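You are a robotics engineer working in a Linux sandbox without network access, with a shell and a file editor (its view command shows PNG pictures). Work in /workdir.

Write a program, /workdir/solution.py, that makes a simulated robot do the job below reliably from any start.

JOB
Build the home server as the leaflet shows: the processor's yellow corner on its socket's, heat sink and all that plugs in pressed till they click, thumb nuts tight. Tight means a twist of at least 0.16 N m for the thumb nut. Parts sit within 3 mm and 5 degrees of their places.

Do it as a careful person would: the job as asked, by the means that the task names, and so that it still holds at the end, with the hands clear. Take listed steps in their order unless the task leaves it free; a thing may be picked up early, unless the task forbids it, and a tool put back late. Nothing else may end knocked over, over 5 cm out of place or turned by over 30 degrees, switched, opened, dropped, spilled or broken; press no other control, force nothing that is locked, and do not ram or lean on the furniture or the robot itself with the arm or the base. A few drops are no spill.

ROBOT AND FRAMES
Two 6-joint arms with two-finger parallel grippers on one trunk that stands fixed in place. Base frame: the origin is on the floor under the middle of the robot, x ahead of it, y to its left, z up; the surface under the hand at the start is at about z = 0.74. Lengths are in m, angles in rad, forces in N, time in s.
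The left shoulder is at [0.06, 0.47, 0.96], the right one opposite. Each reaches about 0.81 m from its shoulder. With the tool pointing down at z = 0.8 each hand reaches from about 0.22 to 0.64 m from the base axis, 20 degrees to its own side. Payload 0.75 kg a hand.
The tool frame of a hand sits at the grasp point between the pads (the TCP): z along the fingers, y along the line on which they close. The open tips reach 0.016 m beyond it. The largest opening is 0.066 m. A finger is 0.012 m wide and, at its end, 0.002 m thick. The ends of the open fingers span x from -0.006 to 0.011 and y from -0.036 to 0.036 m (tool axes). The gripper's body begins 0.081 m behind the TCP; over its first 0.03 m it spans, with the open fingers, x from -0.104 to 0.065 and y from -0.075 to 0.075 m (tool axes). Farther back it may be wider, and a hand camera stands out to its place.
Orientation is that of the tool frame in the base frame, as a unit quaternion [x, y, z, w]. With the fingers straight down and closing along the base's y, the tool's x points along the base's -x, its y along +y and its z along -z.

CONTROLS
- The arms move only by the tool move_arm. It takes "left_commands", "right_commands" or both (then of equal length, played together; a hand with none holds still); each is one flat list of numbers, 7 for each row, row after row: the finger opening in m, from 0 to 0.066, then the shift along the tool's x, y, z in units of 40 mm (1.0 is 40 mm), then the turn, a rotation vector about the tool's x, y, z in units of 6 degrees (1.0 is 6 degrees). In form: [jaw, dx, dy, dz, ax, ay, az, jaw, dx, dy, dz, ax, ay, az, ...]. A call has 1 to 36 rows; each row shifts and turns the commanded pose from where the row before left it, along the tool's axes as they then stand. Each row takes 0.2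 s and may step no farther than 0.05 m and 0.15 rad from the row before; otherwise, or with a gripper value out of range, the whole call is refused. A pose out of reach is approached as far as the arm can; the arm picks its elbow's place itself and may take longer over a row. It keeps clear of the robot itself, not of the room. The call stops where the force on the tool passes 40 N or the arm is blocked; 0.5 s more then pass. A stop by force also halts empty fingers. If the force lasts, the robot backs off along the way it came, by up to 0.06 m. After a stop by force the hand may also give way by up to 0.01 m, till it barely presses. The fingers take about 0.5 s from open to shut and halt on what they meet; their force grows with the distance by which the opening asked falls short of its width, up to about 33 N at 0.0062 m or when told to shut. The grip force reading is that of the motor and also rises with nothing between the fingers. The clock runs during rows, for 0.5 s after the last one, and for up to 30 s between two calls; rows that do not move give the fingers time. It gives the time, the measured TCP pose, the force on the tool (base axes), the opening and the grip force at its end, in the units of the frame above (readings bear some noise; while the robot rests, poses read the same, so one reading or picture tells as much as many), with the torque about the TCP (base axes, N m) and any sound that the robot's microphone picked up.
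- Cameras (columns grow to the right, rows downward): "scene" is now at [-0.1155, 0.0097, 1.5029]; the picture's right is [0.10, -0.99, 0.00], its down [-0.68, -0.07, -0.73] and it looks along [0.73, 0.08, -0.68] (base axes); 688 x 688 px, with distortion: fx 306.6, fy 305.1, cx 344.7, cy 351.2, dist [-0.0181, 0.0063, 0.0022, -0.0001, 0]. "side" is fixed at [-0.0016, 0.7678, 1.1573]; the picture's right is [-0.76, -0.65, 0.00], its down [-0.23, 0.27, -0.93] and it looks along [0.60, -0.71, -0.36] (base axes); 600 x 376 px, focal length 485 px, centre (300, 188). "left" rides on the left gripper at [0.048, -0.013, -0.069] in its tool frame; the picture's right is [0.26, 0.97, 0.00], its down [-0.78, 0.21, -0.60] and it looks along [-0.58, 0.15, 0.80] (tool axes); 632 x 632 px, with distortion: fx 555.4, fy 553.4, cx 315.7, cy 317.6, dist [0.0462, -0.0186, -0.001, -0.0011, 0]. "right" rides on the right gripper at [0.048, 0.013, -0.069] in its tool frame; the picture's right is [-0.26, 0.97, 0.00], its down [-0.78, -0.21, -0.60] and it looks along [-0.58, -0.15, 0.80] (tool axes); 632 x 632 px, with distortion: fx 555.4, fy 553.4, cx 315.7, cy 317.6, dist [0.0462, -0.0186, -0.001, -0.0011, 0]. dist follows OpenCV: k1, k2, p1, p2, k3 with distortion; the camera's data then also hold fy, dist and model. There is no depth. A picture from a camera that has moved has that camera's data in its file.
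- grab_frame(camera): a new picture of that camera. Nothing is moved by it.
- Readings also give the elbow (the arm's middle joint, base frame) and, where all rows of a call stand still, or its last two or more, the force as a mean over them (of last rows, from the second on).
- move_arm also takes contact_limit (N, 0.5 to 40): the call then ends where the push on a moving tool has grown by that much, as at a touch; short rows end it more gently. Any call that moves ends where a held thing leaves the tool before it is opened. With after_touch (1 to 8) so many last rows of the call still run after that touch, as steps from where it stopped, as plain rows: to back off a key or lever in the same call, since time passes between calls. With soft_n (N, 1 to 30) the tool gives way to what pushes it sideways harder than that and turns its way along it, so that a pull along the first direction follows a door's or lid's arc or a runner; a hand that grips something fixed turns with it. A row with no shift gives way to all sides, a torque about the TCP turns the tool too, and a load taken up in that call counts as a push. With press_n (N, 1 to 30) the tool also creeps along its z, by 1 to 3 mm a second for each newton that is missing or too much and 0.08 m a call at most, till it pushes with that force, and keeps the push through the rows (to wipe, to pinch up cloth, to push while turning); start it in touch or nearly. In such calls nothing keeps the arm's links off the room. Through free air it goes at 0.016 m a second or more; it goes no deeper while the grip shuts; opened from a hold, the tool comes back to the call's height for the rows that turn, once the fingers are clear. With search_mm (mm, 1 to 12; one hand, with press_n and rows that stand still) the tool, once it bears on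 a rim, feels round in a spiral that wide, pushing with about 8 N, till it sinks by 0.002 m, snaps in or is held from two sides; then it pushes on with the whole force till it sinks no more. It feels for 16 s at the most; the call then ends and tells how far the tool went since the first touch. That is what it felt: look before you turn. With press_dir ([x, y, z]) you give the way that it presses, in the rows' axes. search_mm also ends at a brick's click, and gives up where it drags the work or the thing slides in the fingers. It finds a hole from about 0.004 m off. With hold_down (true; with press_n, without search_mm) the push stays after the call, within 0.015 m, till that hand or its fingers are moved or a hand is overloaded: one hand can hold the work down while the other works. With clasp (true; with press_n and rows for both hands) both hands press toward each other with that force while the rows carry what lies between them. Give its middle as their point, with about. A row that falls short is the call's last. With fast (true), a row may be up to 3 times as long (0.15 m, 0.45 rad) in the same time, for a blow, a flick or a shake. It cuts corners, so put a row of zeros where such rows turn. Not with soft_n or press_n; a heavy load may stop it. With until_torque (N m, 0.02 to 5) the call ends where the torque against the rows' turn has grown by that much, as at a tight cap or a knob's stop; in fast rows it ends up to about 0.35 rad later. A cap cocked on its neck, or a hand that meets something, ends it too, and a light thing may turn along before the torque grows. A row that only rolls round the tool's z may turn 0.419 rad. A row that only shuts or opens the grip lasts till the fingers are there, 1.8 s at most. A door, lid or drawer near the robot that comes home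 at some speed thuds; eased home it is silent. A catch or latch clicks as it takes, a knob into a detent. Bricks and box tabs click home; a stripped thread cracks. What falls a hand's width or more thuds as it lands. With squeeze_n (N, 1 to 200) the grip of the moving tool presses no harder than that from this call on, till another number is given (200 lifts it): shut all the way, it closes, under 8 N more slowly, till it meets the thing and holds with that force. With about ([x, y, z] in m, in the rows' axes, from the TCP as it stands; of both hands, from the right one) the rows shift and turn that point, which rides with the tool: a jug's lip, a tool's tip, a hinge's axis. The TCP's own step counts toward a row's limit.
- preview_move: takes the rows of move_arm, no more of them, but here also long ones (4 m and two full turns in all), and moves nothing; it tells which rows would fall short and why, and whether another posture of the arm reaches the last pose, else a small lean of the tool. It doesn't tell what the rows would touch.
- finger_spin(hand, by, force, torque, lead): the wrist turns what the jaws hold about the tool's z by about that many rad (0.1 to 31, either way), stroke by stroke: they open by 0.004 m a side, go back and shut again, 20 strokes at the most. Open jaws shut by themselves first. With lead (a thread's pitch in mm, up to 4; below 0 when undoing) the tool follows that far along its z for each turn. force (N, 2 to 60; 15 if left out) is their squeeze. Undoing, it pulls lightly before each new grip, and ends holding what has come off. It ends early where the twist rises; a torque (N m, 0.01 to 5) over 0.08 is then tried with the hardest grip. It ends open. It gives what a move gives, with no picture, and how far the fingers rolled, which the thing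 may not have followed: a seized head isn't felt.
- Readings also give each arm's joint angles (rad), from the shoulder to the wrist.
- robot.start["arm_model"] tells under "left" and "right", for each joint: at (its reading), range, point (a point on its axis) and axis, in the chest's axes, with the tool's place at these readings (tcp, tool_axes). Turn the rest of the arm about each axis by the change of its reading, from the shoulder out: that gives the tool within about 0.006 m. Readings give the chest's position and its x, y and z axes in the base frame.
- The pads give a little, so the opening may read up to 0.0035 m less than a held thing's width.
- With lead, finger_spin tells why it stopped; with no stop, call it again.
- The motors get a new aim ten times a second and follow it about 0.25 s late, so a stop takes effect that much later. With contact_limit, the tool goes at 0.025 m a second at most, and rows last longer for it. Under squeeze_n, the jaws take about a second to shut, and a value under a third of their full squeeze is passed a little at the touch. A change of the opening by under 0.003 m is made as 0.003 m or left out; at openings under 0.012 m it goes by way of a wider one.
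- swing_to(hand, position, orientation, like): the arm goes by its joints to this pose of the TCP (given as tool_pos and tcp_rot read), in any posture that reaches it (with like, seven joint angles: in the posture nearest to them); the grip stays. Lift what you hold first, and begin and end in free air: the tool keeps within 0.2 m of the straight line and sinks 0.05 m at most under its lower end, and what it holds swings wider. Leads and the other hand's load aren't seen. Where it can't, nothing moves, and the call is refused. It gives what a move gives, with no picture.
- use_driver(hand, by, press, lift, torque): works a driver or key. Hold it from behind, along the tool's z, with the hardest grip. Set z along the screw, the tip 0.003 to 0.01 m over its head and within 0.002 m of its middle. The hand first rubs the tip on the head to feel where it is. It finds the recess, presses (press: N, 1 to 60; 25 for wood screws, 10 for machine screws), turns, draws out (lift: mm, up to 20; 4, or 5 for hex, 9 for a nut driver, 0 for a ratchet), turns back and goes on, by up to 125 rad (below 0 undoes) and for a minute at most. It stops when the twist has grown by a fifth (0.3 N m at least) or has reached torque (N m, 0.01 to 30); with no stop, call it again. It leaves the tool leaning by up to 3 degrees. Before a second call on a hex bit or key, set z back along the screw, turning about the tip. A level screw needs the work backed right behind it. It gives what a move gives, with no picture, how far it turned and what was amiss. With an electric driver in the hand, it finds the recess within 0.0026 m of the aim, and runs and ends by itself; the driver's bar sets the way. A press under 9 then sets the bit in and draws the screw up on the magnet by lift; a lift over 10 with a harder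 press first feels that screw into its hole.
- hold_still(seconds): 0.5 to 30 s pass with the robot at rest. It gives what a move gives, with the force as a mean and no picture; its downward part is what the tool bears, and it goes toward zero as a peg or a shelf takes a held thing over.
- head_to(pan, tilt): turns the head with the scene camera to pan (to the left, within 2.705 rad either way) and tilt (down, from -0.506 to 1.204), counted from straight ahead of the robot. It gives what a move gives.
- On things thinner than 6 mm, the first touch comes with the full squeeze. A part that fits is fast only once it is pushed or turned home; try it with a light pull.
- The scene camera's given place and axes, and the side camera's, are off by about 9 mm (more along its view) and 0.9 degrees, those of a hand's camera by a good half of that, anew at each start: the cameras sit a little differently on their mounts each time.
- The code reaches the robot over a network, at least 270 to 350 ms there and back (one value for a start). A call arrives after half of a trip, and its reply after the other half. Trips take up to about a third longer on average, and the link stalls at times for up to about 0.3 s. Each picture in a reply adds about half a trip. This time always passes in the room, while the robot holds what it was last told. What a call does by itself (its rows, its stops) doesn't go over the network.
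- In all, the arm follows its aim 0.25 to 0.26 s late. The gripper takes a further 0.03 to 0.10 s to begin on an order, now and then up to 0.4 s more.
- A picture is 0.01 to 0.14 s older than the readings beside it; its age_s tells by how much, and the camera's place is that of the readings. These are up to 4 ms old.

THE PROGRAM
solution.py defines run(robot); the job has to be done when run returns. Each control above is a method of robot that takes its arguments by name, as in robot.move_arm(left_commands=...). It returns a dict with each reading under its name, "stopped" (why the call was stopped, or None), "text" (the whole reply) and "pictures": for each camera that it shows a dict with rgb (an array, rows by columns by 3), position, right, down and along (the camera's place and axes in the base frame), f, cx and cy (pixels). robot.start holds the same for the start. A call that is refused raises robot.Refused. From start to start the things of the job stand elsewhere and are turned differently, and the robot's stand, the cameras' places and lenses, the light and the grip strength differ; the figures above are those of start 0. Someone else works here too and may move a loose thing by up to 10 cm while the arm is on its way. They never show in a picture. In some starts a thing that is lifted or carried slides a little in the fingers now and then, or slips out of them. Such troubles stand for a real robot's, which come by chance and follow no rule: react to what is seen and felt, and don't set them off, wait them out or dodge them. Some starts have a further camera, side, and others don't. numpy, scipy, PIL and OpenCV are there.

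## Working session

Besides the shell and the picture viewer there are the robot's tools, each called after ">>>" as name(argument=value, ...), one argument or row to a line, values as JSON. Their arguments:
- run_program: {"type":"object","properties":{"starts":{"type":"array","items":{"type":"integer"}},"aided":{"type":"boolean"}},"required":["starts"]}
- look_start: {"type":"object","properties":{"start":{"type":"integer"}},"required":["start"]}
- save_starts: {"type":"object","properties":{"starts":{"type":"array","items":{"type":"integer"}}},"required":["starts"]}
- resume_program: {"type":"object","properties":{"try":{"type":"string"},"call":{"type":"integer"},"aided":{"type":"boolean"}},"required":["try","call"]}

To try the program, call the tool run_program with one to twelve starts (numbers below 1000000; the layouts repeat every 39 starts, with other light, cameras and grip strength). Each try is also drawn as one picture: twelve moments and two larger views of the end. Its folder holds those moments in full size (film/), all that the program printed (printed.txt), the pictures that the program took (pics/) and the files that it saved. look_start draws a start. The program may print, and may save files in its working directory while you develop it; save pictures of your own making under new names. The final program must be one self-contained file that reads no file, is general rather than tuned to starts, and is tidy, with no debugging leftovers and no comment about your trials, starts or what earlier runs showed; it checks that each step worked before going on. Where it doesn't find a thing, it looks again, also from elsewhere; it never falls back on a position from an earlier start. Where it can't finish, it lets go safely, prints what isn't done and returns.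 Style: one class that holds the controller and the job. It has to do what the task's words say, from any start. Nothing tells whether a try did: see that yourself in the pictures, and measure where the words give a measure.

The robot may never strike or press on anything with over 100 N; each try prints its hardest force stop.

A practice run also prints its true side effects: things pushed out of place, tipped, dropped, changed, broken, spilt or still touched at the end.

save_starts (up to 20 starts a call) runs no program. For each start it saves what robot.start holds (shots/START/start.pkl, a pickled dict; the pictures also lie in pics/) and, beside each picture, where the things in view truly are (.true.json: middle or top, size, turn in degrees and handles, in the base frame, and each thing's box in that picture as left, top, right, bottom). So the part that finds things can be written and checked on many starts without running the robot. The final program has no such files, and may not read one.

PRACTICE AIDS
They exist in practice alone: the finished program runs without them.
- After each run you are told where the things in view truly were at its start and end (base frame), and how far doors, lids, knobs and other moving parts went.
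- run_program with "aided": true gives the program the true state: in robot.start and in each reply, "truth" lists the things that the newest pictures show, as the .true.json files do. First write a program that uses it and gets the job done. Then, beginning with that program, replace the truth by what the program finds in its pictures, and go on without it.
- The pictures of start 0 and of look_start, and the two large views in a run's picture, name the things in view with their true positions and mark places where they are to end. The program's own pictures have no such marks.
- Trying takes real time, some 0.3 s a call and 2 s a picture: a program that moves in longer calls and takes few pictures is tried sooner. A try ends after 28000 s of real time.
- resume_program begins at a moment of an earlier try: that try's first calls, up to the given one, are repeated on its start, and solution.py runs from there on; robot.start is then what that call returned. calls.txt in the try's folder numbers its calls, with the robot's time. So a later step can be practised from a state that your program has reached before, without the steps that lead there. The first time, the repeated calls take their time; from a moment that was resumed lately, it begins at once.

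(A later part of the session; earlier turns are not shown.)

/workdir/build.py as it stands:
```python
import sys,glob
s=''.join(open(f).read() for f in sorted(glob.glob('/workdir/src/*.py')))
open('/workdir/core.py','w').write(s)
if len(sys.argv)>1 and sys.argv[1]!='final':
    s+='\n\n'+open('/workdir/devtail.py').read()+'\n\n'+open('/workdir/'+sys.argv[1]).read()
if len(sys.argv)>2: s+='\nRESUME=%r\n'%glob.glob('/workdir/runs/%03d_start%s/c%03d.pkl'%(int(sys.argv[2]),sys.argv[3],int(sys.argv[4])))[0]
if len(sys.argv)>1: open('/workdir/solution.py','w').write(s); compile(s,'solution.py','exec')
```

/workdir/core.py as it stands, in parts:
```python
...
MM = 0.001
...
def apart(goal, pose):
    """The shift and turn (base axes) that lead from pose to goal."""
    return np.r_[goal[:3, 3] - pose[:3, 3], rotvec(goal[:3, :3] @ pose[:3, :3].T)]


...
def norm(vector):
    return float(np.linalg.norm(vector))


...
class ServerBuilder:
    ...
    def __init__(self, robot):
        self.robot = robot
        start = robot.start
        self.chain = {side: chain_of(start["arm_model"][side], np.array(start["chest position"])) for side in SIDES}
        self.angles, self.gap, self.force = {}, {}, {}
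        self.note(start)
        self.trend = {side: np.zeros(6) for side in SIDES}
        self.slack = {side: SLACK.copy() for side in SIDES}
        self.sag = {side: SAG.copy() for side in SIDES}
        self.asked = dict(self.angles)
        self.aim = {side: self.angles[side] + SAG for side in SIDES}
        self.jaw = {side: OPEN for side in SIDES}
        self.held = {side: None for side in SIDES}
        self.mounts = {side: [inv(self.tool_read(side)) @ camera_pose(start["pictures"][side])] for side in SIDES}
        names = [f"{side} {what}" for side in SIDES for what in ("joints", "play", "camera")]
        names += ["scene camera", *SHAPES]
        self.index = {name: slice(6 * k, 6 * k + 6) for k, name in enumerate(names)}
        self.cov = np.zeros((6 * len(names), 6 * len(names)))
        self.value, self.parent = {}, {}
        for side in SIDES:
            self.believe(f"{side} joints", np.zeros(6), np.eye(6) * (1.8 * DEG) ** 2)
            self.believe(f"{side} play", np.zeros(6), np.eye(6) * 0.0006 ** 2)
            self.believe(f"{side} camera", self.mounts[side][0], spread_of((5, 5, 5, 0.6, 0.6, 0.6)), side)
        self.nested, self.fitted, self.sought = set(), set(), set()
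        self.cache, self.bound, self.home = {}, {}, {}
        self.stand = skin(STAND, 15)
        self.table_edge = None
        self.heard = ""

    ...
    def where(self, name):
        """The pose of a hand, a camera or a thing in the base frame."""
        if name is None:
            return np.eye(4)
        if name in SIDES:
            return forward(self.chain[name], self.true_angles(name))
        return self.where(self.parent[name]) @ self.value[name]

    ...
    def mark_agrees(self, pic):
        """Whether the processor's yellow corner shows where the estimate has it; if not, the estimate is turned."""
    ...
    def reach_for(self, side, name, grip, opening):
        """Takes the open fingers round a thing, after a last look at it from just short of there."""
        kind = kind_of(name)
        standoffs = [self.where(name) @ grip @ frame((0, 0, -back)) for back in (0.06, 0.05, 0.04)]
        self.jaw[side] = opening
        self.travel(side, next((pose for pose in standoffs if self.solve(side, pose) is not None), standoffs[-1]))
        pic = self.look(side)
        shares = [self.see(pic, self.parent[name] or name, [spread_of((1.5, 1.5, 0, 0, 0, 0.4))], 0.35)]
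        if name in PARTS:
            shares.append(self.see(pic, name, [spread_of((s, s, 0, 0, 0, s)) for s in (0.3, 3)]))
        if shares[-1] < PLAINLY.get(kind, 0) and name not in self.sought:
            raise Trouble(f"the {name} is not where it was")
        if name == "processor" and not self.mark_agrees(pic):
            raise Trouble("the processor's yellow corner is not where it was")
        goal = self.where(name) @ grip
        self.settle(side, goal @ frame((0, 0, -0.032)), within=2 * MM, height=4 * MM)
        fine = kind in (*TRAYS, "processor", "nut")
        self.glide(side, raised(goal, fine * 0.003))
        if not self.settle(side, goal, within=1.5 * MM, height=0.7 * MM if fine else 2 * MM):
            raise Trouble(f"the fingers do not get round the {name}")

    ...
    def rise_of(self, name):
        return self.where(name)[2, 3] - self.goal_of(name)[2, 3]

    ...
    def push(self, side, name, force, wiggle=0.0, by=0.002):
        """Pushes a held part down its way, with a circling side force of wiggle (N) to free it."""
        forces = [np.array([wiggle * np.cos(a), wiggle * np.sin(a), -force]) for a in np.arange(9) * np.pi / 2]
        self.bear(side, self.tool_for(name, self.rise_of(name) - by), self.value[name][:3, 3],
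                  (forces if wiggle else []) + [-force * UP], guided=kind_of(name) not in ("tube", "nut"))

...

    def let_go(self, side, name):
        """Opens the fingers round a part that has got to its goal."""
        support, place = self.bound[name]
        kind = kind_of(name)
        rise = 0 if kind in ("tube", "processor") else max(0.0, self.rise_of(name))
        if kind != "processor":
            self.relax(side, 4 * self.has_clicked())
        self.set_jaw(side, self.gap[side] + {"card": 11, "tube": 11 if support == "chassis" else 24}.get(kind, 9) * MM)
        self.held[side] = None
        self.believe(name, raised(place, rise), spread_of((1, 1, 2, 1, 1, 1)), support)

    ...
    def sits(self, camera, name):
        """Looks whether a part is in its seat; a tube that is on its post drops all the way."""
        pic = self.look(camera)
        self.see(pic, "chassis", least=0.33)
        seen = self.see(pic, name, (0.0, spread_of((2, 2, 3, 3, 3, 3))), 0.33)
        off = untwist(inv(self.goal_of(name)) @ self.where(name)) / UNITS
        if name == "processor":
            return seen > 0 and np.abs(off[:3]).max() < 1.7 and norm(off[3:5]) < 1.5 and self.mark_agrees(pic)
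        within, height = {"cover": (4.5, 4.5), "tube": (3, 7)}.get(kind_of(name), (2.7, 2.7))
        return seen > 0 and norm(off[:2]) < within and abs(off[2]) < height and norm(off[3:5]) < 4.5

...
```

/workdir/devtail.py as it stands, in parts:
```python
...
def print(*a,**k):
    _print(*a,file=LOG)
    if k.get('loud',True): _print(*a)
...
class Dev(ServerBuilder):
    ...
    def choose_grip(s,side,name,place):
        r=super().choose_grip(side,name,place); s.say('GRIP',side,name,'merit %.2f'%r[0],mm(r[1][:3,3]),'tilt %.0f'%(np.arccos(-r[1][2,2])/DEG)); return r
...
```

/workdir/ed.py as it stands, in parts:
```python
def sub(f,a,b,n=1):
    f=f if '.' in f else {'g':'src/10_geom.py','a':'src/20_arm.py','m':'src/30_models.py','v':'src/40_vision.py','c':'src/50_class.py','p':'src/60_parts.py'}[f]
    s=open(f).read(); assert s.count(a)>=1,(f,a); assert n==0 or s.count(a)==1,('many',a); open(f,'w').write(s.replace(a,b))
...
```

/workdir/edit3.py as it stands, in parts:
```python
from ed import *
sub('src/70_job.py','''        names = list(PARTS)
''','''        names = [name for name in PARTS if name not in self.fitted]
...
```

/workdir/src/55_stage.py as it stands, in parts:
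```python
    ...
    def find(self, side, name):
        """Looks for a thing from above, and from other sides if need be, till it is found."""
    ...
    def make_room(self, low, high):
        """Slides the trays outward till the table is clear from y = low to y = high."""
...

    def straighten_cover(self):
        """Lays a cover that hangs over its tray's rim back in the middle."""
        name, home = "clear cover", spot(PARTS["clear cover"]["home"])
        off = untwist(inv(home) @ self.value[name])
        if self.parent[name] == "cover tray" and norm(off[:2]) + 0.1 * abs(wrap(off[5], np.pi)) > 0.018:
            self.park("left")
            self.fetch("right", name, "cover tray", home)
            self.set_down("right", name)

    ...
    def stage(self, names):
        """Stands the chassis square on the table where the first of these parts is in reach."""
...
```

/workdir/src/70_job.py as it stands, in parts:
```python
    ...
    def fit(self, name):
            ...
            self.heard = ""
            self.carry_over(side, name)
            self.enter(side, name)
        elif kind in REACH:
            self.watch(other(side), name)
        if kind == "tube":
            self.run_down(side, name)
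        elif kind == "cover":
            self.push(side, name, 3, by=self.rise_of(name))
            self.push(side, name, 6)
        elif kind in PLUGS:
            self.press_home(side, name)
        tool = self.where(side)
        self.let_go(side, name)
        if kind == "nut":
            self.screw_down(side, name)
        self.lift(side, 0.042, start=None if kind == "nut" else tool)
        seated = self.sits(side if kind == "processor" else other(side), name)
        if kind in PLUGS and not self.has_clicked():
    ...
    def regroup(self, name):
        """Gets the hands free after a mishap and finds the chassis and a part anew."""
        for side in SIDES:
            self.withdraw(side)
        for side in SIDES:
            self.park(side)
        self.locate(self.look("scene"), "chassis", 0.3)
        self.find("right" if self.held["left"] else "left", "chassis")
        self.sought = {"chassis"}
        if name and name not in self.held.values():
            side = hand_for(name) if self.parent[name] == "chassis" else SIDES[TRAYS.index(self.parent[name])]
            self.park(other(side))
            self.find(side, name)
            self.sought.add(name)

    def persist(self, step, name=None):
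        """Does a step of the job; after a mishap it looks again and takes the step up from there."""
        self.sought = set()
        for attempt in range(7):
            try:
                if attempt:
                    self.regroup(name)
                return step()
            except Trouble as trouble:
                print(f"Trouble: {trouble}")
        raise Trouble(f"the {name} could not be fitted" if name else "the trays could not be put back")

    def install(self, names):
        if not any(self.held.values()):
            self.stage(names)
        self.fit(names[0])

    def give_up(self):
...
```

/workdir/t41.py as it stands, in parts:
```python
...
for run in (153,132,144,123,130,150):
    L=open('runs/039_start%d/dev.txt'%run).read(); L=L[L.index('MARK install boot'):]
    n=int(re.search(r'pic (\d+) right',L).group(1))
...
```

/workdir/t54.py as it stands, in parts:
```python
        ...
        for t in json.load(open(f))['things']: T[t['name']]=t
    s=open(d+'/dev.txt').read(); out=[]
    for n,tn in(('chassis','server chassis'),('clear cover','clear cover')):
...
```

```bash
cd /workdir && for f in runs/0[2-4]*/dev.txt; do awk -v f=$f '/MARK install/{m=$0} /GRIP/{g=$0} /left the tool|slipped out|heard.*thud/{print f, m, "|", g, "|", $0}' $f; done | sed 's/runs\///; s/\/dev.txt//; s/ t[0-9]* r[0-9]*\]/]/g; s/; the commanded.*//; s/merit.*tilt/tilt/; s/MARK install//' | cut -c1-220; echo; grep -h "HUNT.*True *\[" runs/03[7-9]*/printed.txt runs/04*/printed.txt | sed 's/  */ /g' | cut -c1-120
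```

```text
028_start21 [723]  far right thumb nut | [723] GRIP right far right thumb nut tilt 0 |    !call 746 move_arm stopped in row 4 (right hand): the held thing left the tool
030_start21 [792]  near left thumb nut | [793] GRIP left near left thumb nut tilt 0 |    !call 828 move_arm stopped in row 13 (left hand): the held thing left the tool
031_start21 [764]  near left thumb nut | [765] GRIP left near left thumb nut tilt 0 |    !call 818 move_arm stopped in row 31 (left hand): the held thing left the tool
031_start21 [830]  near left thumb nut | [830] GRIP left near left thumb nut tilt 0 |    !call 846 move_arm stopped in row 7 (left hand): the held thing left the tool
031_start21 [858]  near left thumb nut | [858] GRIP left near left thumb nut tilt 0 |    !call 877 move_arm stopped in row 7 (left hand): the held thing left the tool
031_start21 [889]  near left thumb nut | [889] GRIP left near left thumb nut tilt 0 |    !call 904 move_arm stopped in row 5 (left hand): the held thing left the tool
032_start27 [619]  near left spacer tube | [596] GRIP right near left spacer tube tilt 18 |    !call 629 move_arm stopped in row 11 (right hand): the held thing left the tool
032_start27 [619]  near left spacer tube | [596] GRIP right near left spacer tube tilt 18 |    !heard 629 thud, thud
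032_start6 [35]  processor | [152] GRIP left processor tilt 0 |    !call 163 move_arm stopped in row 23 (left hand): the held thing left the tool
032_start6 [35]  processor | [152] GRIP left processor tilt 0 |    !heard 163 thud, thud, thud
035_start6 [123]  processor | [152] GRIP left processor tilt 0 |    !call 165 move_arm stopped in row 22 (left hand): the held thing left the tool
035_start6 [123]  processor | [152] GRIP left processor tilt 0 |    !heard 165 thud, thud, thud
039_start123 [678]  far right thumb nut | [723] GRIP right far right thumb nut tilt 0 |    !call 802 move_arm stopped in row 8 (right hand): the held thing left the tool
039_start142 [490]  far left spacer tube | [491] GRIP right far left spacer tube tilt 48 |    !call 500 move_arm stopped in row 7 (right hand): the held thing left the tool
039_start142 [490]  far left spacer tube | [491] GRIP right far left spacer tube tilt 48 | Trouble: the far left spacer tube has slipped out of the fingers
039_start142 [861]  far left thumb nut | [862] GRIP left far left thumb nut tilt 0 |    !call 914 move_arm stopped in row 34 (left hand): the held thing left the tool
040_start156 [637]  far right thumb nut | [653] GRIP right far right thumb nut tilt 0 |    !heard 678 thud
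040_start156 [637]  far right thumb nut | [653] GRIP right far right thumb nut tilt 0 |    !call 698 move_arm stopped in row 2 (right hand): the held thing left the tool
040_start159 [800]  near left thumb nut | [801] GRIP left near left thumb nut tilt 0 |    !call 813 move_arm stopped in row 8 (left hand): the held thing left the tool
040_start174 [434]  far left spacer tube | [494] GRIP right far left spacer tube tilt 48 |    !call 505 move_arm stopped in row 6 (right hand): the held thing left the tool
041_start185 [626]  far right thumb nut | [627] GRIP left far right thumb nut tilt 16 |    !call 636 move_arm stopped in row 6 (left hand): the held thing left the tool

[35 t109 r79] HUNT 12 clear cover True [-26.6 -38.2 0.3 -0.3 -0.1 100.8]
[35 t114 r109] HUNT 12 clear cover True [-22.4 -69.1 0.3 -0.2 -0.1 96.8]
[35 t113 r110] HUNT 12 clear cover True [ 1.1 -116.6 -2.6 7.4 -0.1 -3.5]
[35 t112 r180] HUNT 12 clear cover True [-36.0 -24.1 -0.0 0.2 -0.3 -93.9]
[35 t110 r185] HUNT 12 clear cover True [-20.8 -24.5 0.7 -0.1 -0.1 91.6]
[406 t894 r765] HUNT 83 boot stick True [ -87.3 -41.7 1.2 -2.3 -5.8 -174.1]
[35 t120 r317] HUNT 12 clear cover True [-31.5 -43.8 -0.3 0.0 -0.3 12.6]
[35 t123 r331] HUNT 12 clear cover True [-27.9 -76.8 -0.4 -0.0 -0.4 -14.3]
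[35 t121 r320] HUNT 12 clear cover True [ -9.7 -20.7 0.3 0.0 -0.2 -91.7]
[35 t118 r290] HUNT 12 clear cover True [-20.7 -24.4 0.2 -0.2 -0.1 91.6]
[35 t112 r222] HUNT 12 clear cover True [-26.7 -65.3 -0.1 -0.1 -0.3 4.1]
[35 t116 r244] HUNT 12 clear cover True [-42.6 -18.7 0.3 -0.0 -0.2 -12.2]
[35 t108 r216] HUNT 12 clear cover True [-45.0 -50.8 -0.1 0.0 -0.3 2.3]
[35 t104 r210] HUNT 12 clear cover True [-40.0 -23.4 -0.1 -0.1 -0.3 2.4]
[35 t111 r231] HUNT 12 clear cover True [-12.4 -63.0 0.1 -0.1 -0.3 -2.9]
[35 t109 r215] HUNT 12 clear cover True [-15.1 -23.9 -0.1 -0.1 -0.3 -0.3]
```

```bash
cd /workdir && grep -H "Trouble\|Stopped" runs/03[7-9]*/printed.txt runs/04*/printed.txt | sed 's/runs\///; s/\/printed.txt//' | cut -c1-110 | uniq -c; grep -h "move \[" runs/03[7-9]*/dev.txt runs/04*/dev.txt | python3 -c "
import sys,re
for l in sys.stdin:
    m=re.search(r'pic (\d+) (\S+) +(.*) share ([\d.]+) count (\d+) move \[(.*)\]',l)
    v=[float(x) for x in m.group(6).split()]
    if float(m.group(4))>0.62 and (v[0]**2+v[1]**2)**.5>9 and int(m.group(1))>12 and m.group(2)!='scene' and m.group(3)!='chassis': print(l.strip()[:120])
" | head -30
```

```text
      1 037_start102:Trouble: the far left thumb nut is not on its post
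      1 037_start106:Stopped: the clear cover is not to be found. Not done: processor, heat sink, first memory module,
      1 038_start127:Trouble: the boot stick does not go in
      1 038_start127:Trouble: the near left spacer tube does not go in
      1 038_start129:Trouble: the processor does not sit in its place
      1 038_start129:Trouble: the clear cover does not sit in its place
      1 038_start129:Trouble: the far right thumb nut is not on its post
      4 038_start129:Trouble: the far right thumb nut is not to be found
      1 038_start129:Stopped: the far right thumb nut could not be fitted. Not done: far right thumb nut, near right t
      1 038_start145:Trouble: the processor does not sit in its place
      1 038_start145:Trouble: the boot stick does not go in
      1 039_start123:Trouble: the near right thumb nut does not go in
      1 039_start130:Trouble: the blue drive has not clicked
      1 039_start132:Trouble: the far left spacer tube does not sit in its place
      5 039_start132:Trouble: the left hand has no good grip on the far right thumb nut
      1 039_start132:Stopped: the far right thumb nut could not be fitted. Not done: far right thumb nut, near right t
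      2 039_start135:Trouble: the processor does not sit in its place
      3 039_start135:Trouble: the blue drive has not clicked
      1 039_start135:Trouble: the near right spacer tube does not sit in its place
      5 039_start135:Trouble: the left hand has no good grip on the far right thumb nut
      1 039_start135:Stopped: the far right thumb nut could not be fitted. Not done: far right thumb nut, near right t
      1 039_start142:Trouble: the far left spacer tube has slipped out of the fingers
      1 039_start144:Trouble: the grey drive has not clicked
      1 039_start144:Trouble: the yellow drive has not clicked
      2 039_start144:Trouble: the right hand cannot reach that far
      3 039_start144:Trouble: the right hand has no clear way
      1 039_start144:Stopped: the near left spacer tube could not be fitted. Not done: near left spacer tube, far righ
      1 039_start153:Trouble: the boot stick has not clicked
      1 039_start153:Trouble: the fingers missed the boot stick
      2 039_start153:Trouble: the fingers do not get round the boot stick
      1 039_start153:Trouble: the left hand has no good grip on the boot stick
      1 039_start153:Stopped: the boot stick could not be fitted. Not done: boot stick, grey drive, blue drive, yellow
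      1 040_start156:Trouble: the far right thumb nut is not on its post
      6 040_start156:Trouble: the far right thumb nut is not to be found
      1 040_start156:Stopped: the far right thumb nut could not be fitted. Not done: far right thumb nut, near right t
      1 040_start159:Trouble: the left hand was stopped on its way
      7 040_start160:Trouble: the cover tray cannot be taken hold of
      1 040_start160:Stopped: the processor could not be fitted. Not done: processor, heat sink, first memory module, 
      1 040_start171:Trouble: the fingers do not get round the parts tray
      1 040_start174:Trouble: the right hand was stopped on its way
      1 040_start183:Trouble: the far right spacer tube does not go in
      4 040_start183:Trouble: the fingers do not get round the parts tray
      1 041_start167:Trouble: the clear cover is not where it was
      1 041_start170:Trouble: the grey drive has not clicked
      7 041_start177:Trouble: the heat sink has not clicked
      1 041_start177:Stopped: the heat sink could not be fitted. Not done: heat sink, first memory module, second memo
      1 041_start185:Trouble: the left hand was stopped on its way
      1 041_start185:Trouble: the fingers missed the far right thumb nut
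      5 041_start185:Trouble: the left hand has no good grip on the far right thumb nut
      1 041_start185:Stopped: the far right thumb nut could not be fitted. Not done: far right thumb nut, near right t
      1 041_start186:Trouble: the processor does not sit in its place
[807 t1698 r1321]  pic 168 right near right spacer tube share 0.68 count 77 move [ 2.0 13.7  2.1  1.1 -0.1 -0.6]
[687 t1482 r1210]  pic 127 left  near left spacer tube share 0.69 count 48 move [ -0.6 -10.6   7.0  -1.5   0.6   0.7]
[723 t1555 r1289]  pic 131 left  near left spacer tube share 0.65 count 50 move [-0.3 10.5 -1.0  9.9 -0.2 -0.0]
[736 t1578 r1314]  pic 133 left  near left spacer tube share 0.72 count 32 move [ 0.9 11.8  0.2  7.3 -0.6 -1.0]
[399 t870 r1065]  pic 94 right yellow drive share 0.82 count 103 move [-0.3  9.0  0.7  5.7  0.1 -0.1]
[399 t870 r1066]  pic 94 right yellow drive share 0.82 count 103 move [-0.3  9.2  0.8  5.9  0.1 -0.1]
[364 t825 r1059]  pic 81 right blue drive share 0.93 count 119 move [-0.3  9.8  1.1  6.3  0.1 -0.1]
[553 t1154 r1059]  pic 114 left  far left spacer tube share 0.66 count 86 move [12.2 10.6 11.4  6.5 -7.1  0.2]
[647 t1381 r1272]  pic 135 left  far right thumb nut share 0.79 count 84 move [-10.7  -1.8  -1.7   0.0  -0.5  -0.0]
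[666 t1431 r1329]  pic 139 left  far right thumb nut share 0.75 count 81 move [17.3 25.1  0.2 -0.1  0.1  0.0]
```

```bash
cd /workdir && cat ed.py && python3 - <<'EOF'
from ed import *
sub('p','''return seen > 0 and np.abs(off[:3]).max() < 1.7 and norm(off[3:5]) < 1.5 and self.mark_agrees(pic)''',
'''return seen > 0 and norm(off) < 1.2 and self.mark_agrees(pic)''')
sub('p','''        forces = [np.array([wiggle * np.cos(a), wiggle * np.sin(a), -force]) for a in np.arange(9) * np.pi / 2]
''','''        angles = np.arange(9) * np.pi * (0.875 if name == "clear cover" else 0.5)
        forces = [np.array([wiggle * np.cos(a), wiggle * np.sin(a), -force]) for a in angles]
''')
sub('p','''"""Pushes a held part down its way, with a circling side force of wiggle (N) to free it."""''','''"""Pushes a held part down its way, with a side force of wiggle (N) that goes round, or across, to free it."""''')
sub('p','''    def let_go(self, side, name):''','''    def bed_down(self, side, name):
        """Leads the held cover down its posts and jiggles it till it lies on the tubes."""
        self.push(side, name, 3, by=self.rise_of(name))
        for wiggle in (2, 3, 4):
            if wiggle == 2 or self.rise_of(name) > MM:
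                self.push(side, name, 3, wiggle)

    def let_go(self, side, name):''')
J='src/70_job.py'
sub(J,'''            self.push(side, name, 3, by=self.rise_of(name))
            self.push(side, name, 6)
''','''            self.bed_down(side, name)
''')
sub(J,'''            self.find(side, name)
            self.sought.add(name)
''','''            before = self.where(name)
            self.find(side, name)
            if norm(apart(self.where(name), before)[:2]) < 0.005:
                self.confirmed.add(name)
''')
sub(J,'self.sought = {"chassis"}','self.confirmed = {"chassis"}')
sub(J,'self.sought = set()','self.confirmed = set()')
sub(J,'for attempt in range(7):','for attempt in range(9):')
sub('p','name not in self.sought','name not in self.confirmed')
sub('c','self.fitted, self.sought =','self.fitted, self.confirmed =')
sub(J,'''            self.stage(names)
''','''            self.stage(names)
            self.make_way(names[0])
''')
S='src/55_stage.py'
sub(S,'''    def straighten_cover(self):''','''    def make_way(self, name):
        """Slides the parts tray farther out if the chassis leaves the hand no room to take a part from it."""
        if self.parent[name] == "parts tray" and name != "processor":
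            if self.choose_grip("left", name, self.where(name))[0] < 0:
                self.make_room(np.inf, self.where("chassis")[1, 3] + 0.17)

    def straighten_cover(self):''')
EOF
grep -n "sought" src/*.py devtail.py sim.py; awk 'length>120' src/*.py; cat e10.py; python3 build.py e10.py 41 185 636
```

```text
def sub(f,a,b,n=1):
    f=f if '.' in f else {'g':'src/10_geom.py','a':'src/20_arm.py','m':'src/30_models.py','v':'src/40_vision.py','c':'src/50_class.py','p':'src/60_parts.py'}[f]
    s=open(f).read(); assert s.count(a)>=1,(f,a); assert n==0 or s.count(a)==1,('many',a); open(f,'w').write(s.replace(a,b))
def redef(f,name,new):
    """replace the function/method called name"""
    import re
    f=f if '.' in f else {'g':'src/10_geom.py','a':'src/20_arm.py','m':'src/30_models.py','v':'src/40_vision.py','c':'src/50_class.py','p':'src/60_parts.py'}[f]
    L=open(f).read().split('\n'); i=[k for k,l in enumerate(L) if re.match(r'\s*def %s\('%name,l)]; assert len(i)==1,(name,i); i=i[0]
    ind=len(L[i])-len(L[i].lstrip()); j=i+1
    while j<len(L) and (not L[j].strip() or len(L[j])-len(L[j].lstrip())>ind): j+=1
    while not L[j-1].strip(): j-=1
    L[i:j]=new.strip('\n').split('\n') if new.strip() else []
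    if not new.strip():
        while i<len(L)-1 and not L[i].strip(): del L[i]
    open(f,'w').write('\n'.join(L))
def experiment(d): d.build()
```

```bash
cd /workdir && python3 build.py e10.py && grep -c RESUME= solution.py
```

```text
0
```

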